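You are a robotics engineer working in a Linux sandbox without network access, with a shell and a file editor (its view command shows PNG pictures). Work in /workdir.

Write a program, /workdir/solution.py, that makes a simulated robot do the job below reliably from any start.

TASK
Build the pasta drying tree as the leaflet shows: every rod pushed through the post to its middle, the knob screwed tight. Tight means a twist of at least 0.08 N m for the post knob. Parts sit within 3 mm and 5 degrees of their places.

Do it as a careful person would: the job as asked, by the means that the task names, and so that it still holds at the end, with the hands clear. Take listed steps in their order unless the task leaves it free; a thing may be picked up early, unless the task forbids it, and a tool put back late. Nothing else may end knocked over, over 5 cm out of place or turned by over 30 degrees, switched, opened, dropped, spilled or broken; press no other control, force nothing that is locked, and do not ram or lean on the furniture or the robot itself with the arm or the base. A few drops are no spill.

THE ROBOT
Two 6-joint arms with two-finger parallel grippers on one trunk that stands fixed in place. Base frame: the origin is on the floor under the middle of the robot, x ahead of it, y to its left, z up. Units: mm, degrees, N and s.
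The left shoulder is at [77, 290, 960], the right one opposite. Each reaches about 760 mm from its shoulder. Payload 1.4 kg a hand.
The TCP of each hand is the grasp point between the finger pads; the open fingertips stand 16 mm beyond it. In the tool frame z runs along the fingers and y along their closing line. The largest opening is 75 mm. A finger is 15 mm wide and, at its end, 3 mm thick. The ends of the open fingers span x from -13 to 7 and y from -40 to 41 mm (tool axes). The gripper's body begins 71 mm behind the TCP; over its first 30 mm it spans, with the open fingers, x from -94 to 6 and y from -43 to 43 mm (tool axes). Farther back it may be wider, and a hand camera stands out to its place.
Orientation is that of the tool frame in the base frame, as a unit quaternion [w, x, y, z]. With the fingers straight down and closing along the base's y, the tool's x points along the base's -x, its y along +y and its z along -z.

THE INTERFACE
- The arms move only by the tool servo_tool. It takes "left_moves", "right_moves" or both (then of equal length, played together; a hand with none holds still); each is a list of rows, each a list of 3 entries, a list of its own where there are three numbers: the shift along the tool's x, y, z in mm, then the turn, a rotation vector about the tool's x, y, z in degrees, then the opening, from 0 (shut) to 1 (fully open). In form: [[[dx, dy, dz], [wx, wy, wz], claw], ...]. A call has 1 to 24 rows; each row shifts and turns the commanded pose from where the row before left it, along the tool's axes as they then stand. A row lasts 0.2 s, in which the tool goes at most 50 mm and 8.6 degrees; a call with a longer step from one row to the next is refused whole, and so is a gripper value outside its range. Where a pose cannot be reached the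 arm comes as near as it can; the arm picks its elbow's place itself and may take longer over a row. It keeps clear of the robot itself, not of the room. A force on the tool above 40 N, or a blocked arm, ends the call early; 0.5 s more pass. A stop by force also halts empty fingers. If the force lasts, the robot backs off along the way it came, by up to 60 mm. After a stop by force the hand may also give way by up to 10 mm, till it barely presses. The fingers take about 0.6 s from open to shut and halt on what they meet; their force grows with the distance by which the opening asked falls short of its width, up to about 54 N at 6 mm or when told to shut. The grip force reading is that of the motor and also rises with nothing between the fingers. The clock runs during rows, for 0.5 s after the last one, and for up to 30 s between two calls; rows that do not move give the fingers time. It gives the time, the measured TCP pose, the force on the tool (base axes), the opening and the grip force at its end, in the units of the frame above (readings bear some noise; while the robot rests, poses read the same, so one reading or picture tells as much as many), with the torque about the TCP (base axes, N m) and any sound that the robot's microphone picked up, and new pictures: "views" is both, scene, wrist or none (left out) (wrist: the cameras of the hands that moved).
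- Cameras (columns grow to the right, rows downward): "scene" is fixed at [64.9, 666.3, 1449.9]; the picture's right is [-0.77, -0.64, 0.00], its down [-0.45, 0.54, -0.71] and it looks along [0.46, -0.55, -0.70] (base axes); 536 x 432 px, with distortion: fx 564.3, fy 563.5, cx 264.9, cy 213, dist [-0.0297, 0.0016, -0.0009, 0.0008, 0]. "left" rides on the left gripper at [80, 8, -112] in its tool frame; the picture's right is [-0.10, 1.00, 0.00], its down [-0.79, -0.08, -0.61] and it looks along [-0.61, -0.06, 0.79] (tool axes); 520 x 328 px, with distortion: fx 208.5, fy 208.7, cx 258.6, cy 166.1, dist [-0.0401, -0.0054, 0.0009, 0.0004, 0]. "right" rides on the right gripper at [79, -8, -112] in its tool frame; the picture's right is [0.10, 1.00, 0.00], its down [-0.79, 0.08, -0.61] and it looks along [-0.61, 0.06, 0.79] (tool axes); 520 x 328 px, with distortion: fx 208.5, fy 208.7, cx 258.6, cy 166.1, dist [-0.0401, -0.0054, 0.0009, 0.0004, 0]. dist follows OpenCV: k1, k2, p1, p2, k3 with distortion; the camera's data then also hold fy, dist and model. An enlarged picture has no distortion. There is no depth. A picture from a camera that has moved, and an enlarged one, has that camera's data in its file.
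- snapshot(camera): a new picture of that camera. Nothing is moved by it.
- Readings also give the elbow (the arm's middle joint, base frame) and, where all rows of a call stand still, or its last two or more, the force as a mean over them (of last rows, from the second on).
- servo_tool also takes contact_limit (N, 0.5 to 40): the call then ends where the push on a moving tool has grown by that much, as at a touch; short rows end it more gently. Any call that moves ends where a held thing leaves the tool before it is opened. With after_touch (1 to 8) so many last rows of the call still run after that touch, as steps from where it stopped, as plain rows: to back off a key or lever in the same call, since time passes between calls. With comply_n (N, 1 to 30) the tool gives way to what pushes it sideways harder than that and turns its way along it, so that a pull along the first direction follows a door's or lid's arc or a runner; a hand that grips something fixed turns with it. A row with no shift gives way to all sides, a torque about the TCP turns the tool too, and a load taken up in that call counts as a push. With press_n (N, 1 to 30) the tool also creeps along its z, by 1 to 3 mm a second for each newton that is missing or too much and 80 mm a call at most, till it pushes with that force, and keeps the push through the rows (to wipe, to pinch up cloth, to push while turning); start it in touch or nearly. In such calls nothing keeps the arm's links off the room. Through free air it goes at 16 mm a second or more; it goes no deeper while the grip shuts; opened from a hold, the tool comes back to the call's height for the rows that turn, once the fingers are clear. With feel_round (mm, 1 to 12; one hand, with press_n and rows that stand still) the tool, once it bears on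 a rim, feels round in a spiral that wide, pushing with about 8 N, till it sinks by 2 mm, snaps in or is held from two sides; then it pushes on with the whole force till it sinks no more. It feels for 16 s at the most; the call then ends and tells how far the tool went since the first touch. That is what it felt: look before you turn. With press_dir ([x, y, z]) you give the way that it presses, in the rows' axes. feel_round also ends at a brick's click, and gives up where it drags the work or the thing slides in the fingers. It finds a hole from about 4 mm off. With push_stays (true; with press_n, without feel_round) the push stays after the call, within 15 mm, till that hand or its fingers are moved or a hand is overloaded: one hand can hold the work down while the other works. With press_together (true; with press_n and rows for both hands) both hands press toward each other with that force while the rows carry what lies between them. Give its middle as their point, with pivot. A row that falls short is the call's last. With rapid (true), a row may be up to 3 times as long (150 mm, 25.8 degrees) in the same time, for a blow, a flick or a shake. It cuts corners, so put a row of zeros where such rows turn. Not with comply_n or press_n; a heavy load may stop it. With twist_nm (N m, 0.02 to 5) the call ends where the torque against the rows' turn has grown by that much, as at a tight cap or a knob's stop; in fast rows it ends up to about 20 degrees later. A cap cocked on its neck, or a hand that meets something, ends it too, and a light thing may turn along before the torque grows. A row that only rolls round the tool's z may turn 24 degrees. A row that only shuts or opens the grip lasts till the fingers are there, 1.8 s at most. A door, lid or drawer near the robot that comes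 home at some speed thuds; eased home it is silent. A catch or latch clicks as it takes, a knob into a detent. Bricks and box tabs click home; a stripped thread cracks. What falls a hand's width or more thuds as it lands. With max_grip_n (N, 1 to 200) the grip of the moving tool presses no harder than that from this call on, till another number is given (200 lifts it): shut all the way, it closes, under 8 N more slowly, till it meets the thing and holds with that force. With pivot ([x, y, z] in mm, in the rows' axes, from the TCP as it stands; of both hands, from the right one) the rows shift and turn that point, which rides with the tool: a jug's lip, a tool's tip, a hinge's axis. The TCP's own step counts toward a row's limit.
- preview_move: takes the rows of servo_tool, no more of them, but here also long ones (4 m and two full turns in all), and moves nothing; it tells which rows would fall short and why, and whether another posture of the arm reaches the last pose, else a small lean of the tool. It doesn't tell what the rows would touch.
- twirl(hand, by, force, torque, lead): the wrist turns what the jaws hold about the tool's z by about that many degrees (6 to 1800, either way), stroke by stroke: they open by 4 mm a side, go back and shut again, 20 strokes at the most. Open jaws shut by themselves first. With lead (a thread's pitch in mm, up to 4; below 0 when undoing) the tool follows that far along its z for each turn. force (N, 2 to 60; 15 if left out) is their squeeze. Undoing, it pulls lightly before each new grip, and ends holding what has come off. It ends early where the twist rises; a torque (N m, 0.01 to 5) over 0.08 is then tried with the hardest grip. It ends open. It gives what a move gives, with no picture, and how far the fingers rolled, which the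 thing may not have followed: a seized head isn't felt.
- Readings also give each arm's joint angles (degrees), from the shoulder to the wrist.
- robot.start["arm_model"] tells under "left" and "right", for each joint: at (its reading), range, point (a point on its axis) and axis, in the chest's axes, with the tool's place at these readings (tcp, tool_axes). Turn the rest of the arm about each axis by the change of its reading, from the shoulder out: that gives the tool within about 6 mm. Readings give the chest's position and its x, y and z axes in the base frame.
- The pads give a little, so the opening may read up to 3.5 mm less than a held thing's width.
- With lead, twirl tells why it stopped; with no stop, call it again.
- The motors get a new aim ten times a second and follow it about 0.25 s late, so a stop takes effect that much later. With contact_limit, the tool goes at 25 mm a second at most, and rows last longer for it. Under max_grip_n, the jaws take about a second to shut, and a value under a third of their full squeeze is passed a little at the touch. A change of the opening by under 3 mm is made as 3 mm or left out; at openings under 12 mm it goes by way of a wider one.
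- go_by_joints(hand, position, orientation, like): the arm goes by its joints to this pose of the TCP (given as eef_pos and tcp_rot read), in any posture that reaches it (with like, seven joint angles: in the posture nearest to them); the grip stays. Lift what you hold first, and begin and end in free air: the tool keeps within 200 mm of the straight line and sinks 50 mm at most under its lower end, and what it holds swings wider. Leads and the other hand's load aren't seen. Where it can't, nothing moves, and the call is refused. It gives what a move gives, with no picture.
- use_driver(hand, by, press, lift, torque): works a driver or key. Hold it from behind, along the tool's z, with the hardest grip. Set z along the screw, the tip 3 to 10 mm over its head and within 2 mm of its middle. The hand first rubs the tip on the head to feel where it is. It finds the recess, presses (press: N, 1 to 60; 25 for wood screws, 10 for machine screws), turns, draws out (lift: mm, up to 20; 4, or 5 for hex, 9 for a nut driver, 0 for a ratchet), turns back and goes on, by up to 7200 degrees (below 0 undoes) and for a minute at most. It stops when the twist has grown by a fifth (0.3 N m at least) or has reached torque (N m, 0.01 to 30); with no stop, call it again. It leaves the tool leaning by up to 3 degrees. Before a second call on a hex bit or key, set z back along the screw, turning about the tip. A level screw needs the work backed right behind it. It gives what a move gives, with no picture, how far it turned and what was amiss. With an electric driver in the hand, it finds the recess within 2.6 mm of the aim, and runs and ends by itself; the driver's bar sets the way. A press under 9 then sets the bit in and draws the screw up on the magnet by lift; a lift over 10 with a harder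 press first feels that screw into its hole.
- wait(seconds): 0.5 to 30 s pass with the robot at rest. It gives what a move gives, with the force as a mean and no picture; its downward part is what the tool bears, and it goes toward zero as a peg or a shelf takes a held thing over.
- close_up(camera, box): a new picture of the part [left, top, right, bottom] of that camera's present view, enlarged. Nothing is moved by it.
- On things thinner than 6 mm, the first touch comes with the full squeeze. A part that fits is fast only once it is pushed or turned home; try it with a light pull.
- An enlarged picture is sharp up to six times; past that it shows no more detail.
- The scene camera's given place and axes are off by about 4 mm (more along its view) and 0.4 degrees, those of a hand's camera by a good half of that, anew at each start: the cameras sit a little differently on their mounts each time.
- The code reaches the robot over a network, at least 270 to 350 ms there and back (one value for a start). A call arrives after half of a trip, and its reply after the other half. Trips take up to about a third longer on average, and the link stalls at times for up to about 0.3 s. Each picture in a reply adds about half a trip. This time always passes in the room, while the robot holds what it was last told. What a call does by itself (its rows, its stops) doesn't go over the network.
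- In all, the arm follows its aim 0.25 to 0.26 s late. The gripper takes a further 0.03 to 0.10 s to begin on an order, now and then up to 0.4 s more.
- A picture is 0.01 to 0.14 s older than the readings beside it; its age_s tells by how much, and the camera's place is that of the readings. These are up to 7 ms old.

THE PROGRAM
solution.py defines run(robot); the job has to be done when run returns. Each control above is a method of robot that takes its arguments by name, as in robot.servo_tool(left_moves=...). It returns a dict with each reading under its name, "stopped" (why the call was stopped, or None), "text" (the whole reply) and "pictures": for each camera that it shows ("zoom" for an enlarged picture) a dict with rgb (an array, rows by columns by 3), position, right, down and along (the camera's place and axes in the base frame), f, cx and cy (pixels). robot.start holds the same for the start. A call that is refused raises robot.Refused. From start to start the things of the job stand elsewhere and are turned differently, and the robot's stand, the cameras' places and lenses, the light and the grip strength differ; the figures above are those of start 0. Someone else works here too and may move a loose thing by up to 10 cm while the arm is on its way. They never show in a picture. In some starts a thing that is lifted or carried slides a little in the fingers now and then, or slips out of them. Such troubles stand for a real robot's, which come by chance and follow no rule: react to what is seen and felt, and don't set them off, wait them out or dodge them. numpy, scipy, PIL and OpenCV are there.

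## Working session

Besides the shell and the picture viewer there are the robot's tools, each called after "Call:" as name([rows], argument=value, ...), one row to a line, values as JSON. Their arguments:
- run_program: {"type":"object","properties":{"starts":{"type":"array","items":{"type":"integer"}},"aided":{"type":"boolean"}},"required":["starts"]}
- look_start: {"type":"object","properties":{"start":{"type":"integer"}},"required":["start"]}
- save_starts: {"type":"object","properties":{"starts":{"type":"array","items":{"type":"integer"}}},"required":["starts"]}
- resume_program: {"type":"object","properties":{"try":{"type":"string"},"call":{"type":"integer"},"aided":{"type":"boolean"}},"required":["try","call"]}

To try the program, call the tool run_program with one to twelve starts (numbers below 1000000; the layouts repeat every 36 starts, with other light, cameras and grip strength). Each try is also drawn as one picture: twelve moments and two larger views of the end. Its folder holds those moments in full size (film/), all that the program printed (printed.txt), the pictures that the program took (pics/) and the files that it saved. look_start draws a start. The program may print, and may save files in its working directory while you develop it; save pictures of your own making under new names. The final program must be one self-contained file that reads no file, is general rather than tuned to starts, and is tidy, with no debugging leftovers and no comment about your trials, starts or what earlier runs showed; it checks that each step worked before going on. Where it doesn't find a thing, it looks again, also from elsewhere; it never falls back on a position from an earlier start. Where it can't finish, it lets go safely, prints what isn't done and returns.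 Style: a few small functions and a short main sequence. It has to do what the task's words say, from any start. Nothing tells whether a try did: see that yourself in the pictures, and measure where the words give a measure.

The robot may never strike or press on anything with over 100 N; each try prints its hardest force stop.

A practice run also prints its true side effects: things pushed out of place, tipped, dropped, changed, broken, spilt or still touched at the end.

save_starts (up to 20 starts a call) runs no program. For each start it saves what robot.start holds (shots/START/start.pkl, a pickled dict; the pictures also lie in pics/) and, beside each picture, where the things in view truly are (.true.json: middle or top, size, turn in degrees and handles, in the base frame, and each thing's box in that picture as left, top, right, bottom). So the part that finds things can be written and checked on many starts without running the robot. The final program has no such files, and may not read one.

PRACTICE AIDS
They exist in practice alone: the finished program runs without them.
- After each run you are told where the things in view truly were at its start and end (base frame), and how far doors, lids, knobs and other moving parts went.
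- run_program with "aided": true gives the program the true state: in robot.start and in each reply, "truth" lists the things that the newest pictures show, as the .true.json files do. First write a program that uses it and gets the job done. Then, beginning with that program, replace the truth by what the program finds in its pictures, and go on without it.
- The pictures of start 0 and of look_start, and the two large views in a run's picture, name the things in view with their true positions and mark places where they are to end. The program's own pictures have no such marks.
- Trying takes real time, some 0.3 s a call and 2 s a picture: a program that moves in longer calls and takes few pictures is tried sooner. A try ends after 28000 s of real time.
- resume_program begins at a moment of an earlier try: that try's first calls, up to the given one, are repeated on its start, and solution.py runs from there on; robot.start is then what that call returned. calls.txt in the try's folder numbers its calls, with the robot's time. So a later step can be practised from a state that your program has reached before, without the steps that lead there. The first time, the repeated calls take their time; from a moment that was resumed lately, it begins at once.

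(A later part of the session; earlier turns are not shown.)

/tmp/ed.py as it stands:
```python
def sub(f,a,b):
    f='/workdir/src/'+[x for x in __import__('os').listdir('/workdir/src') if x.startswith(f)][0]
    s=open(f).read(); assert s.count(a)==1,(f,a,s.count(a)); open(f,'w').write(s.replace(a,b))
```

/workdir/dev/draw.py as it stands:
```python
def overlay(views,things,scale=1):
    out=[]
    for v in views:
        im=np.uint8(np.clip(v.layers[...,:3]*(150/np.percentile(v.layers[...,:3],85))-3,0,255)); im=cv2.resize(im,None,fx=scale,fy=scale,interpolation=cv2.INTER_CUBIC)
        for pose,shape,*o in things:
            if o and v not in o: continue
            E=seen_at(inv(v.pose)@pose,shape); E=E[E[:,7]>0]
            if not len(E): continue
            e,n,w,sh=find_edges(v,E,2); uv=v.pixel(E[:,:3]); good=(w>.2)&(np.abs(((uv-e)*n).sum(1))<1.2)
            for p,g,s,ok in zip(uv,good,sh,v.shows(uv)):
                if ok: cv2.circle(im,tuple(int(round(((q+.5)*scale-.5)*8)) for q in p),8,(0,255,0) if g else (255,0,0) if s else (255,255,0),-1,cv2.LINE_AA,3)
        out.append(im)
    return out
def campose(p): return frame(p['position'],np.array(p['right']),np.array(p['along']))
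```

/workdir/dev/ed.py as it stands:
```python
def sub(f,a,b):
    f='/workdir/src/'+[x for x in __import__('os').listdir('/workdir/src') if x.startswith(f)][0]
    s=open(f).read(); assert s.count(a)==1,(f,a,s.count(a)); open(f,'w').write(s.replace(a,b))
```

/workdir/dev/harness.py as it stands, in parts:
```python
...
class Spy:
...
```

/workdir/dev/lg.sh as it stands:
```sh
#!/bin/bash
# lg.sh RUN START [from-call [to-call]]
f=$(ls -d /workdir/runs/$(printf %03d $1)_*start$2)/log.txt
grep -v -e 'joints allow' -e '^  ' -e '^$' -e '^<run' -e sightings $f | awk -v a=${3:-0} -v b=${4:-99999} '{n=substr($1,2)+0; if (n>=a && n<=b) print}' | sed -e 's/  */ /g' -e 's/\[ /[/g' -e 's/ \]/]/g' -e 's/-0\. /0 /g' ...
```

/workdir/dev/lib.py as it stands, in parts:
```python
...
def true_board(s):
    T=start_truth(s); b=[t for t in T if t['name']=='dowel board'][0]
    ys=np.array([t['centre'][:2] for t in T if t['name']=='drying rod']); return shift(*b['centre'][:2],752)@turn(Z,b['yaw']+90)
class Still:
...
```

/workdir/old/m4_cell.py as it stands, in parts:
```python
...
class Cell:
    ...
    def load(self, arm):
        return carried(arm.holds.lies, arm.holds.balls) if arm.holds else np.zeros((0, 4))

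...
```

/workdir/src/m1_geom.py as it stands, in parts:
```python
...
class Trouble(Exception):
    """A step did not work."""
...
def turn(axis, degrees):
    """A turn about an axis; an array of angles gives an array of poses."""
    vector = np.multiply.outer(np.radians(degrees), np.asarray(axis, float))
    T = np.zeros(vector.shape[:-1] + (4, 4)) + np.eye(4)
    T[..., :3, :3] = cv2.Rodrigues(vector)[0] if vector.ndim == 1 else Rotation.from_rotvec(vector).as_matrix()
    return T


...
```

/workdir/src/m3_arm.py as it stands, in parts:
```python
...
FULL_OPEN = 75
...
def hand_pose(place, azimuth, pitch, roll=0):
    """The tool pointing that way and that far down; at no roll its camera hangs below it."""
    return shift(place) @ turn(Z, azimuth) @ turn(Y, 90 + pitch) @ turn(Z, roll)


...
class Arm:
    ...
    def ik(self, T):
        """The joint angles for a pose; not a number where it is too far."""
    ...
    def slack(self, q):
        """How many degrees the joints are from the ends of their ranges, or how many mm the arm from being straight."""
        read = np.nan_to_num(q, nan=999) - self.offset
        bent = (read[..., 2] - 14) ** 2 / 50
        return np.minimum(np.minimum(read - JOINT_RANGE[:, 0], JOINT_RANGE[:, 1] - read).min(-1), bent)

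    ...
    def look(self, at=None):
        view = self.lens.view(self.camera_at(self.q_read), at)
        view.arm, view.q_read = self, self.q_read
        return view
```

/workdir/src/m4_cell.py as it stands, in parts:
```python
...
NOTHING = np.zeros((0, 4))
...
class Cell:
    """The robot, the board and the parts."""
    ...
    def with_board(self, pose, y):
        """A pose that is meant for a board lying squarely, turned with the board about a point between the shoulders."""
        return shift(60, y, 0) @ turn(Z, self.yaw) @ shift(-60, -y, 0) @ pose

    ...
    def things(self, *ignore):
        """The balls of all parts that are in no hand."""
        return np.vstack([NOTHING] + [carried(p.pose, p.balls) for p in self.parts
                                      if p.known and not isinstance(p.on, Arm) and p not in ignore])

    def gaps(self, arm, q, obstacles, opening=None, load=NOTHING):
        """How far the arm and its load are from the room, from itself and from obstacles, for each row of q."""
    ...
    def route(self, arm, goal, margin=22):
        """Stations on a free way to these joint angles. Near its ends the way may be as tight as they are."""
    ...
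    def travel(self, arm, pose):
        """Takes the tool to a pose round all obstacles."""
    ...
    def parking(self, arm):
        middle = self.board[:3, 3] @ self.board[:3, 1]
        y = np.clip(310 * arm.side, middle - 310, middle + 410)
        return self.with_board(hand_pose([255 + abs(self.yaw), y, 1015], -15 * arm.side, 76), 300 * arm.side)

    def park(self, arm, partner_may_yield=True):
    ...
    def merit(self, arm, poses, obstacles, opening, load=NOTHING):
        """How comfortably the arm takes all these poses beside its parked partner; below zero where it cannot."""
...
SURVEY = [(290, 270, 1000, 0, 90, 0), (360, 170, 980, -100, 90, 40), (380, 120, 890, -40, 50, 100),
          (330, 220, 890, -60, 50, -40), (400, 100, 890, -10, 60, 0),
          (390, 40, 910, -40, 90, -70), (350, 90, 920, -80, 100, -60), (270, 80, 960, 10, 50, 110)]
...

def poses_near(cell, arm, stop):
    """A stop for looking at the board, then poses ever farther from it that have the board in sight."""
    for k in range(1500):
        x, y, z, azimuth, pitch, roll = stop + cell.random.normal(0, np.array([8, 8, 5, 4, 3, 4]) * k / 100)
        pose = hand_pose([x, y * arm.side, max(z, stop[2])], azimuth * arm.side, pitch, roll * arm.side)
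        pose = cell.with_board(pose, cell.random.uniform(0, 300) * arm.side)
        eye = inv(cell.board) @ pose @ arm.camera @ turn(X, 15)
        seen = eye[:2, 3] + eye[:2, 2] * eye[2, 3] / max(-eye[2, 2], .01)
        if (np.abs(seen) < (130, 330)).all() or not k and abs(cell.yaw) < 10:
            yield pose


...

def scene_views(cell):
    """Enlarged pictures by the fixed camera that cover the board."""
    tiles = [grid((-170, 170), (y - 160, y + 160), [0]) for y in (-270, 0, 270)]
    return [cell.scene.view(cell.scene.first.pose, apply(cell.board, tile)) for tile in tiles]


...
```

```bash
cd /workdir; cat > /tmp/e.py <<'E'
exec(open('/workdir/dev/ed.py').read())
s=open('/workdir/src/m4_cell.py').read()
a=s.index('def poses_near'); b=s.index('def scene_views')
s=s[:a]+'''def stop_pose(arm, stop):
    x, y, z, azimuth, pitch, roll = stop
    return hand_pose([x, y * arm.side, z], azimuth * arm.side, pitch, roll * arm.side)


def pose_near(cell, arm, stop):
    """A pose as near to a stop as the arm can take with the board in sight."""
    for k in range(1500):
        change = cell.random.normal(0, np.array([8, 8, 5, 4, 3, 4]) * k / 100)
        change[2] = abs(change[2])
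        pose = cell.with_board(stop_pose(arm, stop + change), cell.random.uniform(0, 300) * arm.side)
        eye = inv(cell.board) @ pose @ arm.camera @ turn(X, 15)
        seen = eye[:2, 3] + eye[:2, 2] * eye[2, 3] / max(-eye[2, 2], .01)
        if (np.abs(seen) < (130, 330)).all() and cell.merit(arm, [pose], cell.things(), FULL_OPEN, arm.load) > 18:
            return pose
    raise Trouble(f"the {arm.name} hand finds no place to look from")


def look_round(cell, stops):
    """Pictures of the board from several sides, by both hands."""
    clear_and_square = not cell.rods[0].known and abs(cell.yaw) < 6
    for arm, stop in itertools.product(cell.arms, stops):
        with contextlib.suppress(Trouble):
            pose = stop_pose(arm, stop) if clear_and_square else pose_near(cell, arm, stop)
            cell.park(arm.partner)
            cell.travel(arm, pose)
            yield arm.look()


'''+s[b:]
open('/workdir/src/m4_cell.py','w').write(s)
E
python3 /tmp/e.py; cat > /tmp/b.py <<'E'
exec(open('/workdir/dev/lib.py').read())
import time
cell=Cell(Spy(Still(pickle.load(open(f'/workdir/shots/22/start.pkl','rb'))))); cell.board=true_board(22); t=time.time()
for arm in cell.arms:
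    for stop in SURVEY:
        p=pose_near(cell,arm,stop); q=arm.ik(p)
        try: n=len(cell.route(arm,q))
        except Trouble as e: n=e
        arm.q_read=q
        print(arm.name,np.round(p[:3,3]),np.round(q),n)
    arm.q_read=arm.ik(cell.parking(arm)); print('park',cell.parking(arm)[:3,3],arm.slack(arm.q),cell.gaps(arm,arm.q,NOTHING).ravel())
print(time.time()-t)
E
python3 /tmp/b.py; grep -n "yield" src/m4_cell.py | head; bash dev/lg.sh 55 22 | grep -v "obs \|true \|joint\|by read\|choose\|offset\|fingers" | cut -c1-170 | sed -n 2,40p
```

```text
left [ 273.  360. 1009.] [-13. -22. 116.  64.  89. -18.] 1
left [268. 356. 993.] [-18. -39. 132.  59.  72. -90.] 1
left [311. 389. 896.] [-10. -22. 148.  27.  91. -87.] 1
left [265. 422. 890.] [-52. -12. 142.  32.  54. -20.] 1
left [266. 332. 890.] [ -2. -28. 148.  35. 106.  31.] 3
left [271. 270. 910.] [ -3.  -9. 129.  60.  90.  73.] 1
left [353. 333. 921.] [ -9.  16. 100.  65.  91.  20.] 1
left [279. 262. 960.] [ 40.  -2. 122.  65. 130. -12.] 2
park [ 220.2  480.3 1015. ] 14.379031687934116 [ 39.6  81.6 999. ]
right [ 316.  -58. 1028.] [ 46.   3.  92.  59.  91. -15.] 1
right [ 299.   79. 1027.] [ 54.  13.  85.  53.  66. -88.] 1
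right [274. 121. 897.] [ 70.  19. 114.   9.  96. -89.] 1
right [333.  11. 891.] [ 37.  28.  95.  41.  53. -25.] 1
right [307. 149. 890.] [62. 38. 77. 35. 93.  5.] 1
right [303. 162. 914.] [57. 36. 76. 36. 85. 43.] 1
right [278. 118. 936.] [55. 23. 92. 32. 80. 45.] 1
right [295.  72. 967.] [ 70.   9. 112.  22. 108. -84.] 1
park [ 209.1 -108.9 1015. ] 14.87568662572886 [ 19.5  73.9 999. ]
1.580273151397705
69:        yield
208:    def park(self, arm, partner_may_yield=True):
213:            if not partner_may_yield:
320:            yield arm.look()
334:    yield scene_views(cell)
337:            yield from ([view], scene_views(cell)) if k % 3 == 1 else [[view]]
[0] === STEP 0 find the parts
[57] TROUBLE the board was not found survey:1253 calibrate_on:1087
[119] candidates lower foot 12 [(74, 219, 432), (47, 137, 487)]
[119] candidates cross foot 12 [(67, 138, 487), (55, 218, 431)]
[119] candidates knob 12 [(84, 273, 274), (40, 210, 549), (30, 280, 493)]
[119] candidates lower foot 12 [(74, 219, 432), (47, 137, 487)]
[119] candidates cross foot 12 [(67, 138, 487), (55, 218, 431)]
[119] candidates cross foot 12 [(66, 138, 487), (33, 185, 536), (13, 325, 69)]
[119] === checkpoint 1 call 119 t 205.7 real 144 cpu 47
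[119] site [333.1 288.5 764 0 0 106.3] 9.504130338315484 11.0 [17 15]
[119] === checkpoint 2 call 119 t 205.7 real 147 cpu 49
[119] === STEP 2 lay the lower foot
[141] fetch lower foot left 17.0 [45 0 9 0 180 0]
[161] fetch lower foot left 26.2 [45 0 9 0 165 0]
[180] === checkpoint 3 call 180 t 342.4 real 235 cpu 58
[180] === STEP 3 mount the cross foot
[180] fetch cross foot left 15.2 [45 0 9 0 180 0]
[236] seated [0 0 24.3 0 0 0]
[236] === checkpoint 4 call 236 t 440.4 real 333 cpu 74
[236] === STEP 4 stand the post
[236] fetch post left 0.9 [6.8 2.8 71.1 138.2 26.9 -91.5]
[303] seated [0 0 22.2 0 0 0]
[303] === checkpoint 5 call 303 t 565.6 real 472 cpu 93
[303] === STEP 5 fit rod 1
[303] reach_top left -40 28.0 8.4
[318] reach_top left -40 56.0 7.5
[328] fetch rod left 22.1 [-6.8 0 81.8 142.8 0 109.6]
[435] === checkpoint 6 call 435 t 774.7 real 684 cpu 116
[435] === STEP 6 fit rod 2
[435] reach_top left -15 -24.0 8.1
[451] reach_top left 15 -48.0 10.5
[463] fetch rod left 19.3 [-6.8 0 81.8 142.8 0 109.6]
[565] === checkpoint 7 call 565 t 981.8 real 876 cpu 136
[565] === DONE
```

```bash
cd /workdir && python3 dev/build.py && wc -l solution.py && grep -n "#dev\|truth" solution.py | head; ls; cat dev/mk.sh
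```

```text
2463 lines
dev? 389 warm, red = np.log(rgb[..., 0] / rgb[..., 2]), np.log(rgb[..., 0] / rgb[..., 1])
dev? 399 red = np.log(c[:, 0] / c[:, 1])
dev? 427 warm, red, light = np.log([c[..., 0] / c[..., 2], c[..., 0] / c[..., 1], c.mean(
dev? 447 hidden = (grey[:, near].max(1) > .7) | (light[:, near].max(1) < np.log(40))
long 919 121 """A pose that is meant for a board lying squarely, turned with the bo
unused local fingers_shape eye
undefined []
2462 solution.py
dev
old
pics
runs
shots
solution.py
src
start0
survey.py
#!/bin/bash
# mk.sh 'resume=..., last=...' [experiment.py] : sources + harness -> solution.py
cd /workdir; cat src/m*.py dev/draw.py dev/harness.py > solution.py
if [ -n "$2" ]; then cat dev/$2 >> solution.py; else printf '@guarded\ndef run(robot): go(robot, %s)\n' "$1" >> solution.py; fi
python3 -c "import ast;ast.parse(open('solution.py').read())" && wc -l solution.py
```

```bash
cd /workdir && grep -n "A pose that is meant for a board" src/*.py; sed -n 915,925p solution.py
```

```text
src/m4_cell.py:119:        """A pose that is meant for a board lying squarely, turned with the board about a point between the shoulders."""
        """How far the board is turned from lying squarely before the robot."""
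        return heading(self.board[:3, 0])

    def with_board(self, pose, y):
        """A pose that is meant for a board lying squarely, turned with the board about a point between the shoulders."""
        return shift(60, y, 0) @ turn(Z, self.yaw) @ shift(-60, -y, 0) @ pose

    def to_shoulders(self, pose):
        return [(arm.base_as_read - pose)[:3, 3] * [1, 1, 0] for arm in self.arms]

    def things(self, *ignore):
```

```bash
cd /workdir && sed -i 's/"""A pose that is meant for a board lying squarely, turned with the board about a point between the shoulders."""/"""A pose meant for a board lying squarely, turned with the board about a point between the shoulders."""/' src/m4_cell.py && python3 dev/build.py | grep -v "dev?" && cp solution.py old/solution_056_final.py && bash dev/mk.sh '' && cat dev/harness.py | head -80
```

```text
2463 lines
unused local fingers_shape eye
undefined []
2649 solution.py


# ---------------------------------------------------------------- dev harness
import pickle, time, traceback, os
np.set_printoptions(precision=1, suppress=True, linewidth=220)
cv2.setNumThreads(1)
def log(*a): print('[%d]' % SPY.n, *a, file=open('log.txt', 'a'))
def where(): return ' '.join('%s:%d' % (f.name, f.lineno) for f in traceback.extract_tb(__import__('sys').exc_info()[2])[1:])
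def record(*a): pickle.dump(a, open('rec.pkl', 'ab'))
class Spy:
    def __init__(s, robot, n=0):
        global SPY
        SPY = s; s.__dict__.update(r=robot, start=robot.start, first=robot.start, Refused=robot.Refused, n=n, last=robot.start, truth=[], pics=0, t0=time.time())
        s.note(robot.start)
    def note(s, r):
        new = r.get('truth') or []
        if new:
            names = {t['name'] for t in new}
            s.truth = new + [t for t in s.truth if t['name'] not in names]
    def __getattr__(s, name):
        if name.startswith('__'): raise AttributeError(name)
        def f(**k):
            r = getattr(s.r, name)(**k); s.n += 1; s.note(r)
            for p in r.get('pictures', {}).values(): p['index'] = s.pics; s.pics += 1
            record('call', s.n, name, k, {a: b for a, b in r.items() if a != 'pictures'})
            if 'left_eef_pos' in r:
                s.last = r
                more = [l for l in r['text'].split('\n') if l.strip() and not l.startswith(('left_', 'right_', 'chest', 't:')) and 'joints allow' not in l]
                if more and name == 'servo_tool': log('   said', more)
            return r
        return f
NAMES = dict(post='drilled post', knob='post knob', rod='drying rod', **{'pair of feet': 'cross foot'})
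def truth(part):
    T = [t for t in SPY.truth if t['name'] == NAMES.get(part.name, part.name)]
    if not T: return ''
    mid = apply(part.pose, [0, 0, dict(post=140, knob=19).get(part.name, 0)]) if part.known else np.zeros(3)
    t = min(T, key=lambda t: norm((t['centre'] - mid) * ([.05, .05, 1] if isinstance(part.on, Part) else 1)))
    return 'true %s y%d t%d err %s' % (np.array(t['centre'], int), t['yaw'], t['tilt'], (mid - t['centre']).round(0))
def every(cell): return [cell.lower, cell.cross, cell.post, cell.knob] + cell.rods + [cell.feet]
def snap(cell):
    def ref(o): return None if o is None else o.name if isinstance(o, Arm) else every(cell).index(o)
    arms = [{k: v for k, v in a.__dict__.items() if k not in ('robot', 'lens', 'holds', 'partner')} for a in cell.arms]
    more = {k: v for k, v in cell.__dict__.items() if isinstance(v, (np.ndarray, int, float))}
    more['pushed_'] = cell.post.pushed; more['extra_'] = [(p.taken, p.strayed, p.misses) for p in every(cell)]; more['scene_'] = cell.scene.first.pose
    more['holds'] = [p.last_hold and (p.last_hold[0].name, p.last_hold[1]) for p in every(cell)]
    return arms, [(p.lies, ref(p.on), p.askew, p in cell.parts) for p in every(cell)], more
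def unsnap(cell, state):
    arms, parts, more = state
    for a, d in zip(cell.arms, arms): a.__dict__.update(d); a.holds = None
    cell.parts = [p for p, s in zip(every(cell), parts) if s[3]]
    for p, (lies, on, p.askew, _) in zip(every(cell), parts):
        p.lies, p.on = lies, None if on is None else getattr(cell, on) if isinstance(on, str) else every(cell)[on]
        if isinstance(on, str): p.on.holds = p
    for p, h in zip(every(cell), more.get('holds', [])): p.last_hold = h and (getattr(cell, h[0]), h[1])
    for p, e in zip(every(cell), more.get('extra_', [])): p.taken, p.strayed, p.misses = e
    cell.scene.first.pose = more.get('scene_', cell.scene.first.pose)
    cell.__dict__.update(more); cell.post.pushed = more.get('pushed_', False)
_look = Arm.look
def look(self, at=None):
    v = _look(self, at); v.index = SPY.pics - 1; return v
Arm.look = look
_observe = observe
def observe(cell, views, *parts, guesses=()):
    ix = every(cell).index
    record('observe', SPY.n, snap(cell), [(v.index, v.arm.name, v.pose, v.q_read, v.zoom) for v in views], [ix(p) for p in parts], [{ix(p): T for p, T in g.items()} for g in guesses], SPY.truth)
    out = _observe(cell, views, *parts, guesses=guesses)
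    log('     ', ' | '.join(p.name[:5] + ' ' + truth(p) for p in parts if truth(p))) if SPY.truth else 0
    return out
def true_offset(rod, post):
    R = [t for t in SPY.truth if t['name'] == 'drying rod']; P = [t for t in SPY.truth if t['name'] == 'drilled post']
    if not R or not P: return ''
    r = min(R, key=lambda t: norm((t['centre'] - rod.pose[:3, 3]) * [.05, .05, 1]))
    axis = P[0]['centre'] + post.pose[:3, 2] * (rod.lies[2, 3] - 140)
    return 'true %.1f' % ((r['centre'] - axis) @ rod.pose[:3, 2])
def noted(views, fit, start, scores):
    txt = []
    for thing, pose in fit.state.items():
        pivot = freedom(thing)[0]
        txt.append('%s %s' % (thing.name[:5], untwist(inv(pivot) @ pose @ inv(start[thing]) @ pivot)))
    log('  obs', ' '.join(txt), ' '.join('%d/%d' % fit.support(k) for k in range(len(fit.pairs))), scores[:16])
```

Call:
run_program(starts=[32,33,34,35,57,94])

```text
start 32: the program ran to its end; ended at 2961 s after 1779 calls; force stops 0; side effects: none; picture: runs/056_start32/film.png
truly, at the start (base frame, mm): lower foot middle [346.0, 22.0, 764.0], turned 93.0 degrees; cross foot middle [270.0, 191.0, 764.0], turned 13.0 degrees; drilled post middle [475.0, 5.0, 774.0], turned -137.0 degrees; drying rod middle [338.0, 355.0, 765.0], turned 0.0 degrees; drying rod middle [338.0, 315.0, 765.0], turned 0.0 degrees; drying rod middle [338.0, 275.0, 765.0], turned 0.0 degrees; drying rod middle [337.0, -195.0, 765.0], turned 0.0 degrees; drying rod middle [337.0, -235.0, 765.0], turned 0.0 degrees; drying rod middle [337.0, -275.0, 765.0], turned 0.0 degrees; drying rod middle [337.0, -315.0, 765.0], turned 0.0 degrees; drying rod middle [337.0, -355.0, 765.0], turned 0.0 degrees; post knob middle [377.0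, -143.0, 771.0], turned 127.0 degrees; dowel board middle [337.0, 0.0, 757.0], turned -90.0 degrees; drying tree leaflet middle [643.0, 169.0, 873.0], turned -86.0 degrees
truly, at the end (base frame, mm): lower foot middle [319.0, 0.0, 764.0], turned 110.0 degrees; cross foot middle [319.0, 0.0, 764.0], turned 20.0 degrees; drilled post middle [319.0, 0.0, 916.0], turned -72.0 degrees; drying rod middle [319.0, 1.0, 965.0], turned 63.0 degrees; drying rod middle [319.0, 1.0, 1005.0], turned 40.0 degrees; drying rod middle [319.0, 0.0, 925.0], turned 18.0 degrees; drying rod middle [319.0, 2.0, 905.0], turned -71.0 degrees; drying rod middle [319.0, 0.0, 945.0], turned -27.0 degrees; drying rod middle [319.0, 0.0, 1025.0], turned -4.0 degrees; drying rod middle [319.0, 0.0, 985.0], turned -49.0 degrees; drying rod middle [319.0, 1.0, 1045.0], turned -94.0 degrees; post knob middle [319.0, 0.0, 1085.0], turned -143.0 degrees; dowel board middle [337.0, 0.0, 757.0], turned -90.0 degrees
the left arm was stopped: stopped in row 5 (left hand): the held thing left the tool; the commanded pose is now the measured one

start 33: the program ran to its end; ended at 2787 s after 1837 calls; force stops 0; side effects: none; picture: runs/056_start33/film.png
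truly, at the start (base frame, mm): lower foot middle [450.0, -43.0, 764.0], turned 104.0 degrees; cross foot middle [438.0, 205.0, 764.0], turned 179.0 degrees; drilled post middle [567.0, 3.0, 774.0], turned -136.0 degrees; drying rod middle [420.0, 349.0, 765.0], turned 1.0 degrees; drying rod middle [421.0, 309.0, 765.0], turned 1.0 degrees; drying rod middle [422.0, 269.0, 765.0], turned 1.0 degrees; drying rod middle [434.0, -201.0, 765.0], turned 1.0 degrees; drying rod middle [435.0, -241.0, 765.0], turned 1.0 degrees; drying rod middle [436.0, -281.0, 765.0], turned 1.0 degrees; drying rod middle [437.0, -321.0, 765.0], turned 1.0 degrees; drying rod middle [438.0, -361.0, 765.0], turned 1.0 degrees; post knob middle [311.0, -95.0, 771.0], turned -9.0 degrees; dowel board middle [429.0, -6.0, 757.0], turned -89.0 degrees
truly, at the end (base frame, mm): lower foot middle [390.0, -7.0, 764.0], turned 124.0 degrees; cross foot middle [390.0, -7.0, 764.0], turned -146.0 degrees; drilled post middle [390.0, -7.0, 916.0], turned -58.0 degrees; drying rod middle [390.0, -6.0, 1005.0], turned 55.0 degrees; drying rod middle [390.0, -6.0, 965.0], turned 76.0 degrees; drying rod middle [389.0, -6.0, 905.0], turned -59.0 degrees; drying rod middle [391.0, -6.0, 925.0], turned 32.0 degrees; drying rod middle [389.0, -7.0, 945.0], turned 169.0 degrees; drying rod middle [391.0, -6.0, 1025.0], turned 10.0 degrees; drying rod middle [391.0, -8.0, 985.0], turned -35.0 degrees; drying rod middle [389.0, -7.0, 1045.0], turned -80.0 degrees; post knob middle [390.0, -7.0, 1085.0], turned 145.0 degrees; dowel board middle [429.0, -6.0, 757.0], turned -89.0 degrees
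the knob is not where it was

start 34: the program ran to its end; ended at 2649 s after 1592 calls; force stops 0; side effects: none; picture: runs/056_start34/film.png
truly, at the start (base frame, mm): lower foot middle [321.0, -6.0, 764.0], turned 98.0 degrees; cross foot middle [452.0, 181.0, 764.0], turned 0.0 degrees; drilled post middle [620.0, -19.0, 774.0], turned -137.0 degrees; drying rod middle [482.0, 331.0, 765.0], turned 0.0 degrees; drying rod middle [482.0, 291.0, 765.0], turned 0.0 degrees; drying rod middle [482.0, 251.0, 765.0], turned 0.0 degrees; drying rod middle [482.0, -219.0, 765.0], turned 0.0 degrees; drying rod middle [482.0, -259.0, 765.0], turned 0.0 degrees; drying rod middle [482.0, -299.0, 765.0], turned 0.0 degrees; drying rod middle [482.0, -339.0, 765.0], turned 0.0 degrees; drying rod middle [482.0, -379.0, 765.0], turned 0.0 degrees; post knob middle [534.0, -73.0, 771.0], turned -44.0 degrees; dowel board middle [482.0, -24.0, 757.0], turned -90.0 degrees
truly, at the end (base frame, mm): lower foot middle [400.0, -11.0, 764.0], turned -7.0 degrees; cross foot middle [400.0, -11.0, 764.0], turned -97.0 degrees; drilled post middle [400.0, -11.0, 916.0], turned -8.0 degrees; drying rod middle [399.0, -11.0, 985.0], turned 16.0 degrees; drying rod middle [400.0, -11.0, 945.0], turned -142.0 degrees; drying rod middle [398.0, -10.0, 905.0], turned -7.0 degrees; drying rod middle [400.0, -10.0, 925.0], turned 82.0 degrees; drying rod middle [401.0, -11.0, 965.0], turned -54.0 degrees; drying rod middle [400.0, -10.0, 1025.0], turned -120.0 degrees; drying rod middle [400.0, -11.0, 1005.0], turned -76.0 degrees; drying rod middle [402.0, -12.0, 1045.0], turned -29.0 degrees; post knob middle [400.0, -11.0, 1085.0], turned -136.0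 degrees
the knob is not where it was

start 35: the program ran to its end; ended at 736 s after 375 calls; force stops 0; side effects: none; picture: runs/056_start35/film.png
truly, at the start (base frame, mm): lower foot middle [575.0, -23.0, 764.0], turned -75.0 degrees; cross foot middle [430.0, 38.0, 764.0], turned -126.0 degrees; drilled post middle [669.0, -69.0, 774.0], turned -138.0 degrees; drying rod middle [535.0, 282.0, 765.0], turned -1.0 degrees; drying rod middle [535.0, 242.0, 765.0], turned -1.0 degrees; drying rod middle [535.0, 202.0, 765.0], turned -1.0 degrees; drying rod middle [529.0, -268.0, 765.0], turned -1.0 degrees; drying rod middle [529.0, -308.0, 765.0], turned -1.0 degrees; drying rod middle [528.0, -348.0, 765.0], turned -1.0 degrees; drying rod middle [528.0, -388.0, 765.0], turned -1.0 degrees; drying rod middle [527.0, -428.0, 765.0], turned -1.0 degrees; post knob middle [414.0, -101.0, 771.0], turned -168.0 degrees; orange middle [231.0, 628.0, 832.0], turned -86.0 degrees; apple middle [224.0, 674.0, 891.0], turned -2.0 degrees; mandarin middle [289.0, 679.0, 878.0], turned 160.0 degrees; apple middle [298.0, 654.0, 827.0], turned -160.0 degrees
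truly, at the end (base frame, mm): lower foot middle [575.0, -23.0, 764.0], turned -75.0 degrees; cross foot middle [478.0, -124.0, 764.0], turned 137.0 degrees; drilled post middle [669.0, -69.0, 774.0], turned -138.0 degrees; drying rod middle [535.0, 282.0, 765.0], turned -1.0 degrees; drying rod middle [535.0, 242.0, 765.0], turned -1.0 degrees; drying rod middle [535.0, 202.0, 765.0], turned -1.0 degrees; drying rod middle [529.0, -268.0, 765.0], turned -1.0 degrees; drying rod middle [529.0, -308.0, 765.0], turned -1.0 degrees; drying rod middle [528.0, -348.0, 765.0], turned -1.0 degrees; drying rod middle [528.0, -388.0, 765.0], turned -1.0 degrees; drying rod middle [527.0, -428.0, 765.0], turned -1.0 degrees; post knob middle [390.0, -154.0, 771.0], turned -164.0 degrees; apple middle [298.0, 654.0, 827.0], turned -160.0 degrees; mandarin middle [289.0, 679.0, 878.0], turned 160.0 degrees; fruit bowl middle [250.0, 689.0, 817.0], turned 180.0 degrees
the knob is not where it was
the lower foot cannot be moved
the lower foot cannot be moved
the lower foot cannot be moved
the lower foot cannot be moved
the lower foot cannot be moved
the lower foot cannot be moved
the lower foot cannot be moved
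the lower foot cannot be moved
the lower foot cannot be moved
the lower foot cannot be moved
the lower foot cannot be moved
the lower foot cannot be moved
the lower foot cannot be moved
the lower foot cannot be moved
the lower foot cannot be moved
FAILED lay the lower foot

start 57: the program ran to its end; ended at 2753 s after 1679 calls; force stops 0; side effects: none; picture: runs/056_start57/film.png
truly, at the start (base frame, mm): lower foot middle [375.0, -10.0, 764.0], turned -108.0 degrees; cross foot middle [208.0, 47.0, 764.0], turned -85.0 degrees; drilled post middle [469.0, -75.0, 774.0], turned -136.0 degrees; drying rod middle [325.0, 273.0, 765.0], turned 1.0 degrees; drying rod middle [325.0, 233.0, 765.0], turned 1.0 degrees; drying rod middle [326.0, 193.0, 765.0], turned 1.0 degrees; drying rod middle [335.0, -277.0, 765.0], turned 1.0 degrees; drying rod middle [336.0, -317.0, 765.0], turned 1.0 degrees; drying rod middle [336.0, -357.0, 765.0], turned 1.0 degrees; drying rod middle [337.0, -397.0, 765.0], turned 1.0 degrees; drying rod middle [338.0, -437.0, 765.0], turned 1.0 degrees; post knob middle [235.0, -179.0, 771.0], turned 150.0 degrees; dowel board middle [331.0, -82.0, 757.0], turned -89.0 degrees; drying tree leaflet middle [654.0, 19.0, 873.0], turned -98.0 degrees
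truly, at the end (base frame, mm): lower foot middle [313.0, 61.0, 764.0], turned -40.0 degrees; cross foot middle [313.0, 62.0, 764.0], turned 50.0 degrees; drilled post middle [313.0, 62.0, 916.0], turned -41.0 degrees; drying rod middle [314.0, 61.0, 945.0], turned 5.0 degrees; drying rod middle [313.0, 61.0, 925.0], turned 49.0 degrees; drying rod middle [314.0, 61.0, 905.0], turned 139.0 degrees; drying rod middle [313.0, 62.0, 965.0], turned -87.0 degrees; drying rod middle [315.0, 61.0, 985.0], turned -19.0 degrees; drying rod middle [313.0, 60.0, 1005.0], turned -108.0 degrees; drying rod middle [314.0, 62.0, 1025.0], turned -153.0 degrees; drying rod middle [314.0, 61.0, 1045.0], turned -64.0 degrees; post knob middle [313.0, 62.0, 1085.0], turned 87.0 degrees; dowel board middle [331.0, -82.0, 757.0], turned -89.0 degrees
the left arm was stopped: stopped in row 8 (left hand): the held thing left the tool; the commanded pose is now the measured one
the rod is not where it was
the right arm was stopped: stopped in row 13 (right hand): the held thing left the tool; the commanded pose is now the measured one

start 94: the program ran to its end; ended at 3236 s after 2009 calls; force stops 0; side effects: none; picture: runs/056_start94/film.png
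truly, at the start (base frame, mm): lower foot middle [219.0, 433.0, 764.0], turned -132.0 degrees; cross foot middle [138.0, 489.0, 764.0], turned 46.0 degrees; drilled post middle [399.0, 472.0, 774.0], turned -91.0 degrees; drying rod middle [50.0, 614.0, 765.0], turned 46.0 degrees; drying rod middle [79.0, 586.0, 765.0], turned 46.0 degrees; drying rod middle [108.0, 559.0, 765.0], turned 46.0 degrees; drying rod middle [448.0, 234.0, 765.0], turned 46.0 degrees; drying rod middle [477.0, 206.0, 765.0], turned 46.0 degrees; drying rod middle [506.0, 179.0, 765.0], turned 46.0 degrees; drying rod middle [535.0, 151.0, 765.0], turned 46.0 degrees; drying rod middle [564.0, 124.0, 765.0], turned 46.0 degrees; post knob middle [273.0, 275.0, 771.0], turned -69.0 degrees; dowel board middle [307.0, 369.0, 757.0], turned -44.0 degrees; drying tree leaflet middle [397.0, 728.0, 873.0], turned -44.0 degrees
truly, at the end (base frame, mm): lower foot middle [327.0, 294.0, 764.0], turned 51.0 degrees; cross foot middle [327.0, 294.0, 764.0], turned -39.0 degrees; drilled post middle [327.0, 294.0, 916.0], turned -130.0 degrees; drying rod middle [327.0, 294.0, 1025.0], turned -63.0 degrees; drying rod middle [328.0, 293.0, 1005.0], turned -18.0 degrees; drying rod middle [326.0, 294.0, 1045.0], turned 26.0 degrees; drying rod middle [328.0, 294.0, 965.0], turned 4.0 degrees; drying rod middle [327.0, 294.0, 905.0], turned -131.0 degrees; drying rod middle [328.0, 293.0, 925.0], turned -41.0 degrees; drying rod middle [327.0, 295.0, 945.0], turned -86.0 degrees; drying rod middle [326.0, 293.0, 985.0], turned 71.0 degrees; post knob middle [327.0, 294.0, 1085.0], turned -94.0 degrees; dowel board middle [307.0, 369.0, 757.0], turned -44.0 degrees; drying tree leaflet middle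 [397.0, 728.0, 873.0], turned -44.0 degrees
the rod has swung in the hand
```

View /workdir/runs/056_start35/film.png

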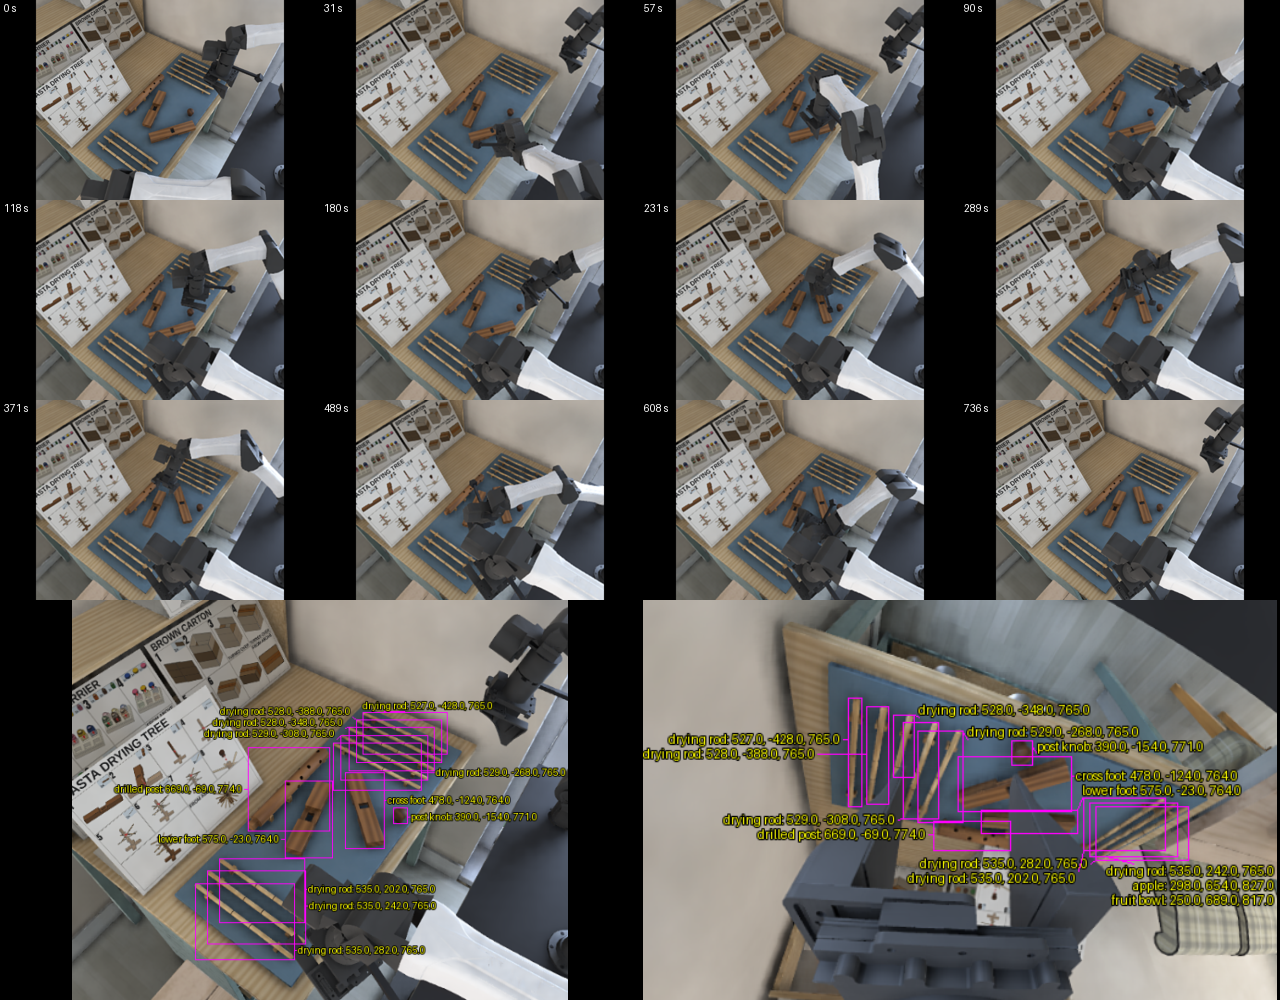

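```bash
cd /workdir && cat runs/056_start35/printed.txt | tail -8; cut -c1-200 runs/056_start35/log.txt | grep -v "obs\|^\[[0-9]*\]       " | head -80; for s in 32 33 34 57 94; do tail -1 runs/056_start$s/log.txt | cut -c1-150; done
```

```text
the lower foot cannot be moved
the lower foot cannot be moved
the lower foot cannot be moved
the lower foot cannot be moved
the lower foot cannot be moved
the lower foot cannot be moved
the lower foot cannot be moved
FAILED lay the lower foot
[0] === checkpoint 0 call 0 t 0.0 real 0 cpu 0
[0] === STEP 0 find the parts
[81] sightings [('l', 0.75), ('l', 0.76), ('l', 0.63), ('l', 0.62), ('l', 0.63), ('l', 0.8), ('l', 0.76), ('l', 0.73), ('r', 0.73), ('r', 0.78), ('r', 0.62), ('r', 0.66), ('r', 0.59), ('r', 0.8), ('r'
[81] sightings [('l', 0.75), ('l', 0.75), ('l', 0.64), ('l', 0.62), ('l', 0.63), ('l', 0.8), ('l', 0.76), ('l', 0.73), ('r', 0.72), ('r', 0.78), ('r', 0.63), ('r', 0.66), ('r', 0.59), ('r', 0.8), ('r'
[81] sightings [('l', 0.75), ('l', 0.76), ('l', 0.64), ('l', 0.62), ('l', 0.61), ('l', 0.8), ('l', 0.76), ('l', 0.74), ('r', 0.73), ('r', 0.78), ('r', 0.63), ('r', 0.66), ('r', 0.58), ('r', 0.8), ('r'
[81] sightings [('l', 0.73), ('l', 0.76), ('l', 0.64), ('l', 0.62), ('l', 0.6), ('l', 0.8), ('l', 0.76), ('l', 0.73), ('r', 0.73), ('r', 0.74), ('r', 0.62), ('r', 0.66), ('r', 0.58), ('r', 0.8), ('r',
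[81]     candidates lower foot 16 [(83, 576, -24), (64, 432, 37), (43, 450, 61)]
[81]     candidates cross foot 16 [(88, 432, 36), (68, 577, -24), (49, 451, 63)]
[81]     candidates knob 16 [(90, 416, -101), (43, 494, 111), (37, 380, -43)]
[81] found knob [ 416.6 -101.7  751.6    0.6   -1.4   -0.1] False 
[81]     candidates lower foot 16 [(83, 576, -24), (64, 432, 37), (43, 450, 61)]
[81]     candidates cross foot 16 [(88, 432, 36), (68, 577, -24), (47, 453, 66)]
[81] found cross foot [432.   36.9 763.6  -0.9  -0.6  54. ] False 
[81]     candidates lower foot 16 [(83, 576, -24), (42, 565, 19), (40, 587, -67)]
[81] found lower foot [576.8 -24.2 763.8   0.8  -0.5 -75.4] False 
[81] === checkpoint 1 call 81 t 130.3 real 198 cpu 50
[81] === STEP 1 choose the site
[81] site [464.5  -0.7 764.    0.    0.  -36.7] 0.5748508350396778 9.0 [-40.  30.]
[81] === checkpoint 2 call 81 t 130.3 real 233 cpu 62
[81] === STEP 2 lay the lower foot
[88]     candidates knob 2 [(66, 393, -154), (33, 436, -182)]
[88] look closely knob [ 393.7 -154.1  750.3    0.5    1.5   -0.1] 0.67
[105]     candidates knob 3 [(83, 392, -153), (38, 281, 96)]
[105] found knob [ 392.7 -153.4  752.4   -0.3   -1.6   -0.2] False 
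[114]   fingers right 0 43.5
[122]   fingers right 62 61.4
[124] fetch lower foot left -86.1 [  45.     0.     9.  -173.9    0.    46.6]
[124] TROUBLE the lower foot cannot be moved lay_lower_foot:1901 fetch:1753 make_way:1658 set_aside:1636
[127]     candidates lower foot 2 [(67, 577, -23), (58, 570, -14), (51, 566, -15), (50, 565, -23)]
[127] look closely lower foot [577.5 -23.1 762.7  -0.1  -0.6 -75.7] 0.67
[143]     candidates lower foot 3 [(72, 578, -22), (29, 568, 17), (27, 590, -66)]
[143] found lower foot [578.6 -22.2 764.1   1.2  -1.  -75.5] False 
[143] fetch lower foot left -86.1 [  45.     0.     9.  -173.9    0.    46.6]
[143] TROUBLE the lower foot cannot be moved lay_lower_foot:1901 fetch:1753 make_way:1658 set_aside:1636
[146]     candidates lower foot 2 [(70, 578, -22), (31, 586, -50), (28, 571, 10)]
[146] look closely lower foot [578.1 -22.9 765.9   1.3  -1.3 -75.8] 0.7
[165]     candidates lower foot 3 [(79, 578, -25), (43, 574, -6), (29, 589, -66)]
[165] found lower foot [578.9 -25.4 766.    1.3  -0.2 -75.5] False 
[165] fetch lower foot left -86.1 [  45.     0.     9.  -173.9    0.    46.6]
[165] TROUBLE the lower foot cannot be moved lay_lower_foot:1901 fetch:1753 make_way:1658 set_aside:1636
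[168]     candidates lower foot 2 [(68, 578, -22), (65, 579, -23), (52, 580, -22), (41, 580, -23)]
[168] look closely lower foot [578.3 -22.8 765.7   1.9  -1.6 -75.8] 0.69
[184]     candidates lower foot 3 [(78, 579, -23), (28, 568, 15), (26, 590, -66)]
[184] found lower foot [579.2 -23.9 765.1   1.2  -0.4 -75.4] False 
[184] fetch lower foot left -86.1 [  45.     0.     9.  -173.9    0.    46.6]
[184] TROUBLE the lower foot cannot be moved lay_lower_foot:1901 fetch:1753 make_way:1658 set_aside:1636
[186]     candidates lower foot 2 [(64, 578, -22), (63, 579, -23), (62, 578, -22), (62, 578, -22)]
[186] look closely lower foot [578.2 -22.3 766.1  -0.4  -0.3 -75.7] 0.64
[200]     candidates lower foot 3 [(79, 579, -25), (35, 568, 17), (32, 590, -66)]
[200] found lower foot [579.3 -25.1 764.5   1.3  -1.  -75.5] False 
[200] fetch lower foot left -86.1 [  45.     0.     9.  -173.9    0.    46.6]
[200] TROUBLE the lower foot cannot be moved lay_lower_foot:1901 fetch:1753 make_way:1658 set_aside:1636
[202]     candidates lower foot 2 [(69, 578, -22), (27, 569, 12), (26, 587, -58)]
[202] look closely lower foot [578.5 -22.8 766.3  -0.1  -0.2 -75.6] 0.69
[214]     candidates lower foot 3 [(78, 579, -22), (43, 574, -1), (32, 590, -66)]
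[214] found lower foot [579.8 -22.3 761.9   1.2  -0.9 -75.8] False 
[214] fetch lower foot left -86.1 [  45.     0.     9.  -173.9    0.    46.6]
[214] TROUBLE the lower foot cannot be moved lay_lower_foot:1901 fetch:1753 make_way:1658 set_aside:1636
[216]     candidates lower foot 2 [(58, 577, -22), (58, 577, -22), (58, 577, -22), (58, 577, -22)]
[216] look closely lower foot [577.2 -22.1 765.6   0.7  -0.4 -75.6] 0.58
[231]     candidates lower foot 3 [(81, 580, -25), (39, 588, -55), (36, 569, 17)]
[231] found lower foot [580.3 -25.4 763.8   0.8  -0.6 -75.6] False 
[231] fetch lower foot left -86.1 [  45.     0.     9.  -173.9    0.    46.6]
[231] TROUBLE the lower foot cannot be moved lay_lower_foot:1901 fetch:1753 make_way:1658 set_aside:1636
[234]     candidates lower foot 2 [(70, 579, -22), (33, 570, 12), (31, 590, -65)]
[234] look closely lower foot [579.3 -22.5 765.7   0.2  -0.5 -75.4] 0.71
[250]     candidates lower foot 3 [(80, 578, -22), (34, 589, -66), (28, 568, 15)]
[250] found lower foot [578.6 -23.  765.5   1.1  -0.4 -75.5] False 
[250] fetch lower foot left -86.1 [  45.     0.     9.  -173.9    0.    46.6]
[250] TROUBLE the lower foot cannot be moved lay_lower_foot:1901 fetch:1753 make_way:1658 set_aside:1636
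[253]     candidates lower foot 2 [(69, 578, -22), (22, 587, -55), (21, 567, 21)]
[253] look closely lower foot [578.3 -22.6 766.6  -0.2   0.2 -75.6] 0.7
[268]     candidates lower foot 3 [(75, 579, -22), (29, 568, 18), (27, 586, -53)]
[268] found lower foot [579.  -22.6 762.6   1.7  -1.8 -75.9] False 
[268] fetch lower foot left -86.1 [  45.     0.     9.  -173.9    0.    46.6]
[268] TROUBLE the lower foot cannot be moved lay_lower_foot:1901 fetch:1753 make_way:1658 set_aside:1636
[271]     candidates lower foot 2 [(69, 578, -22), (65, 579, -23), (47, 578, -23), (44, 581, -23)]
[271] look closely lower foot [578.1 -22.9 765.4   2.2  -1.7 -75.7] 0.7
[288]     candidates lower foot 3 [(77, 578, -23), (67, 576, -13), (30, 567, 24)]
[288] found lower foot [579.  -23.3 760.3   2.3  -1.4 -75.7] False 
[1769] === DONE
[1823] === DONE
[1582] === DONE
[1668] === DONE
[2003] === DONE
```

Call:
save_starts(starts=[35])

```text
shots/35: start.pkl, pics/000_scene.true.json, pics/000_right.true.json, pics/000_left.true.json
```

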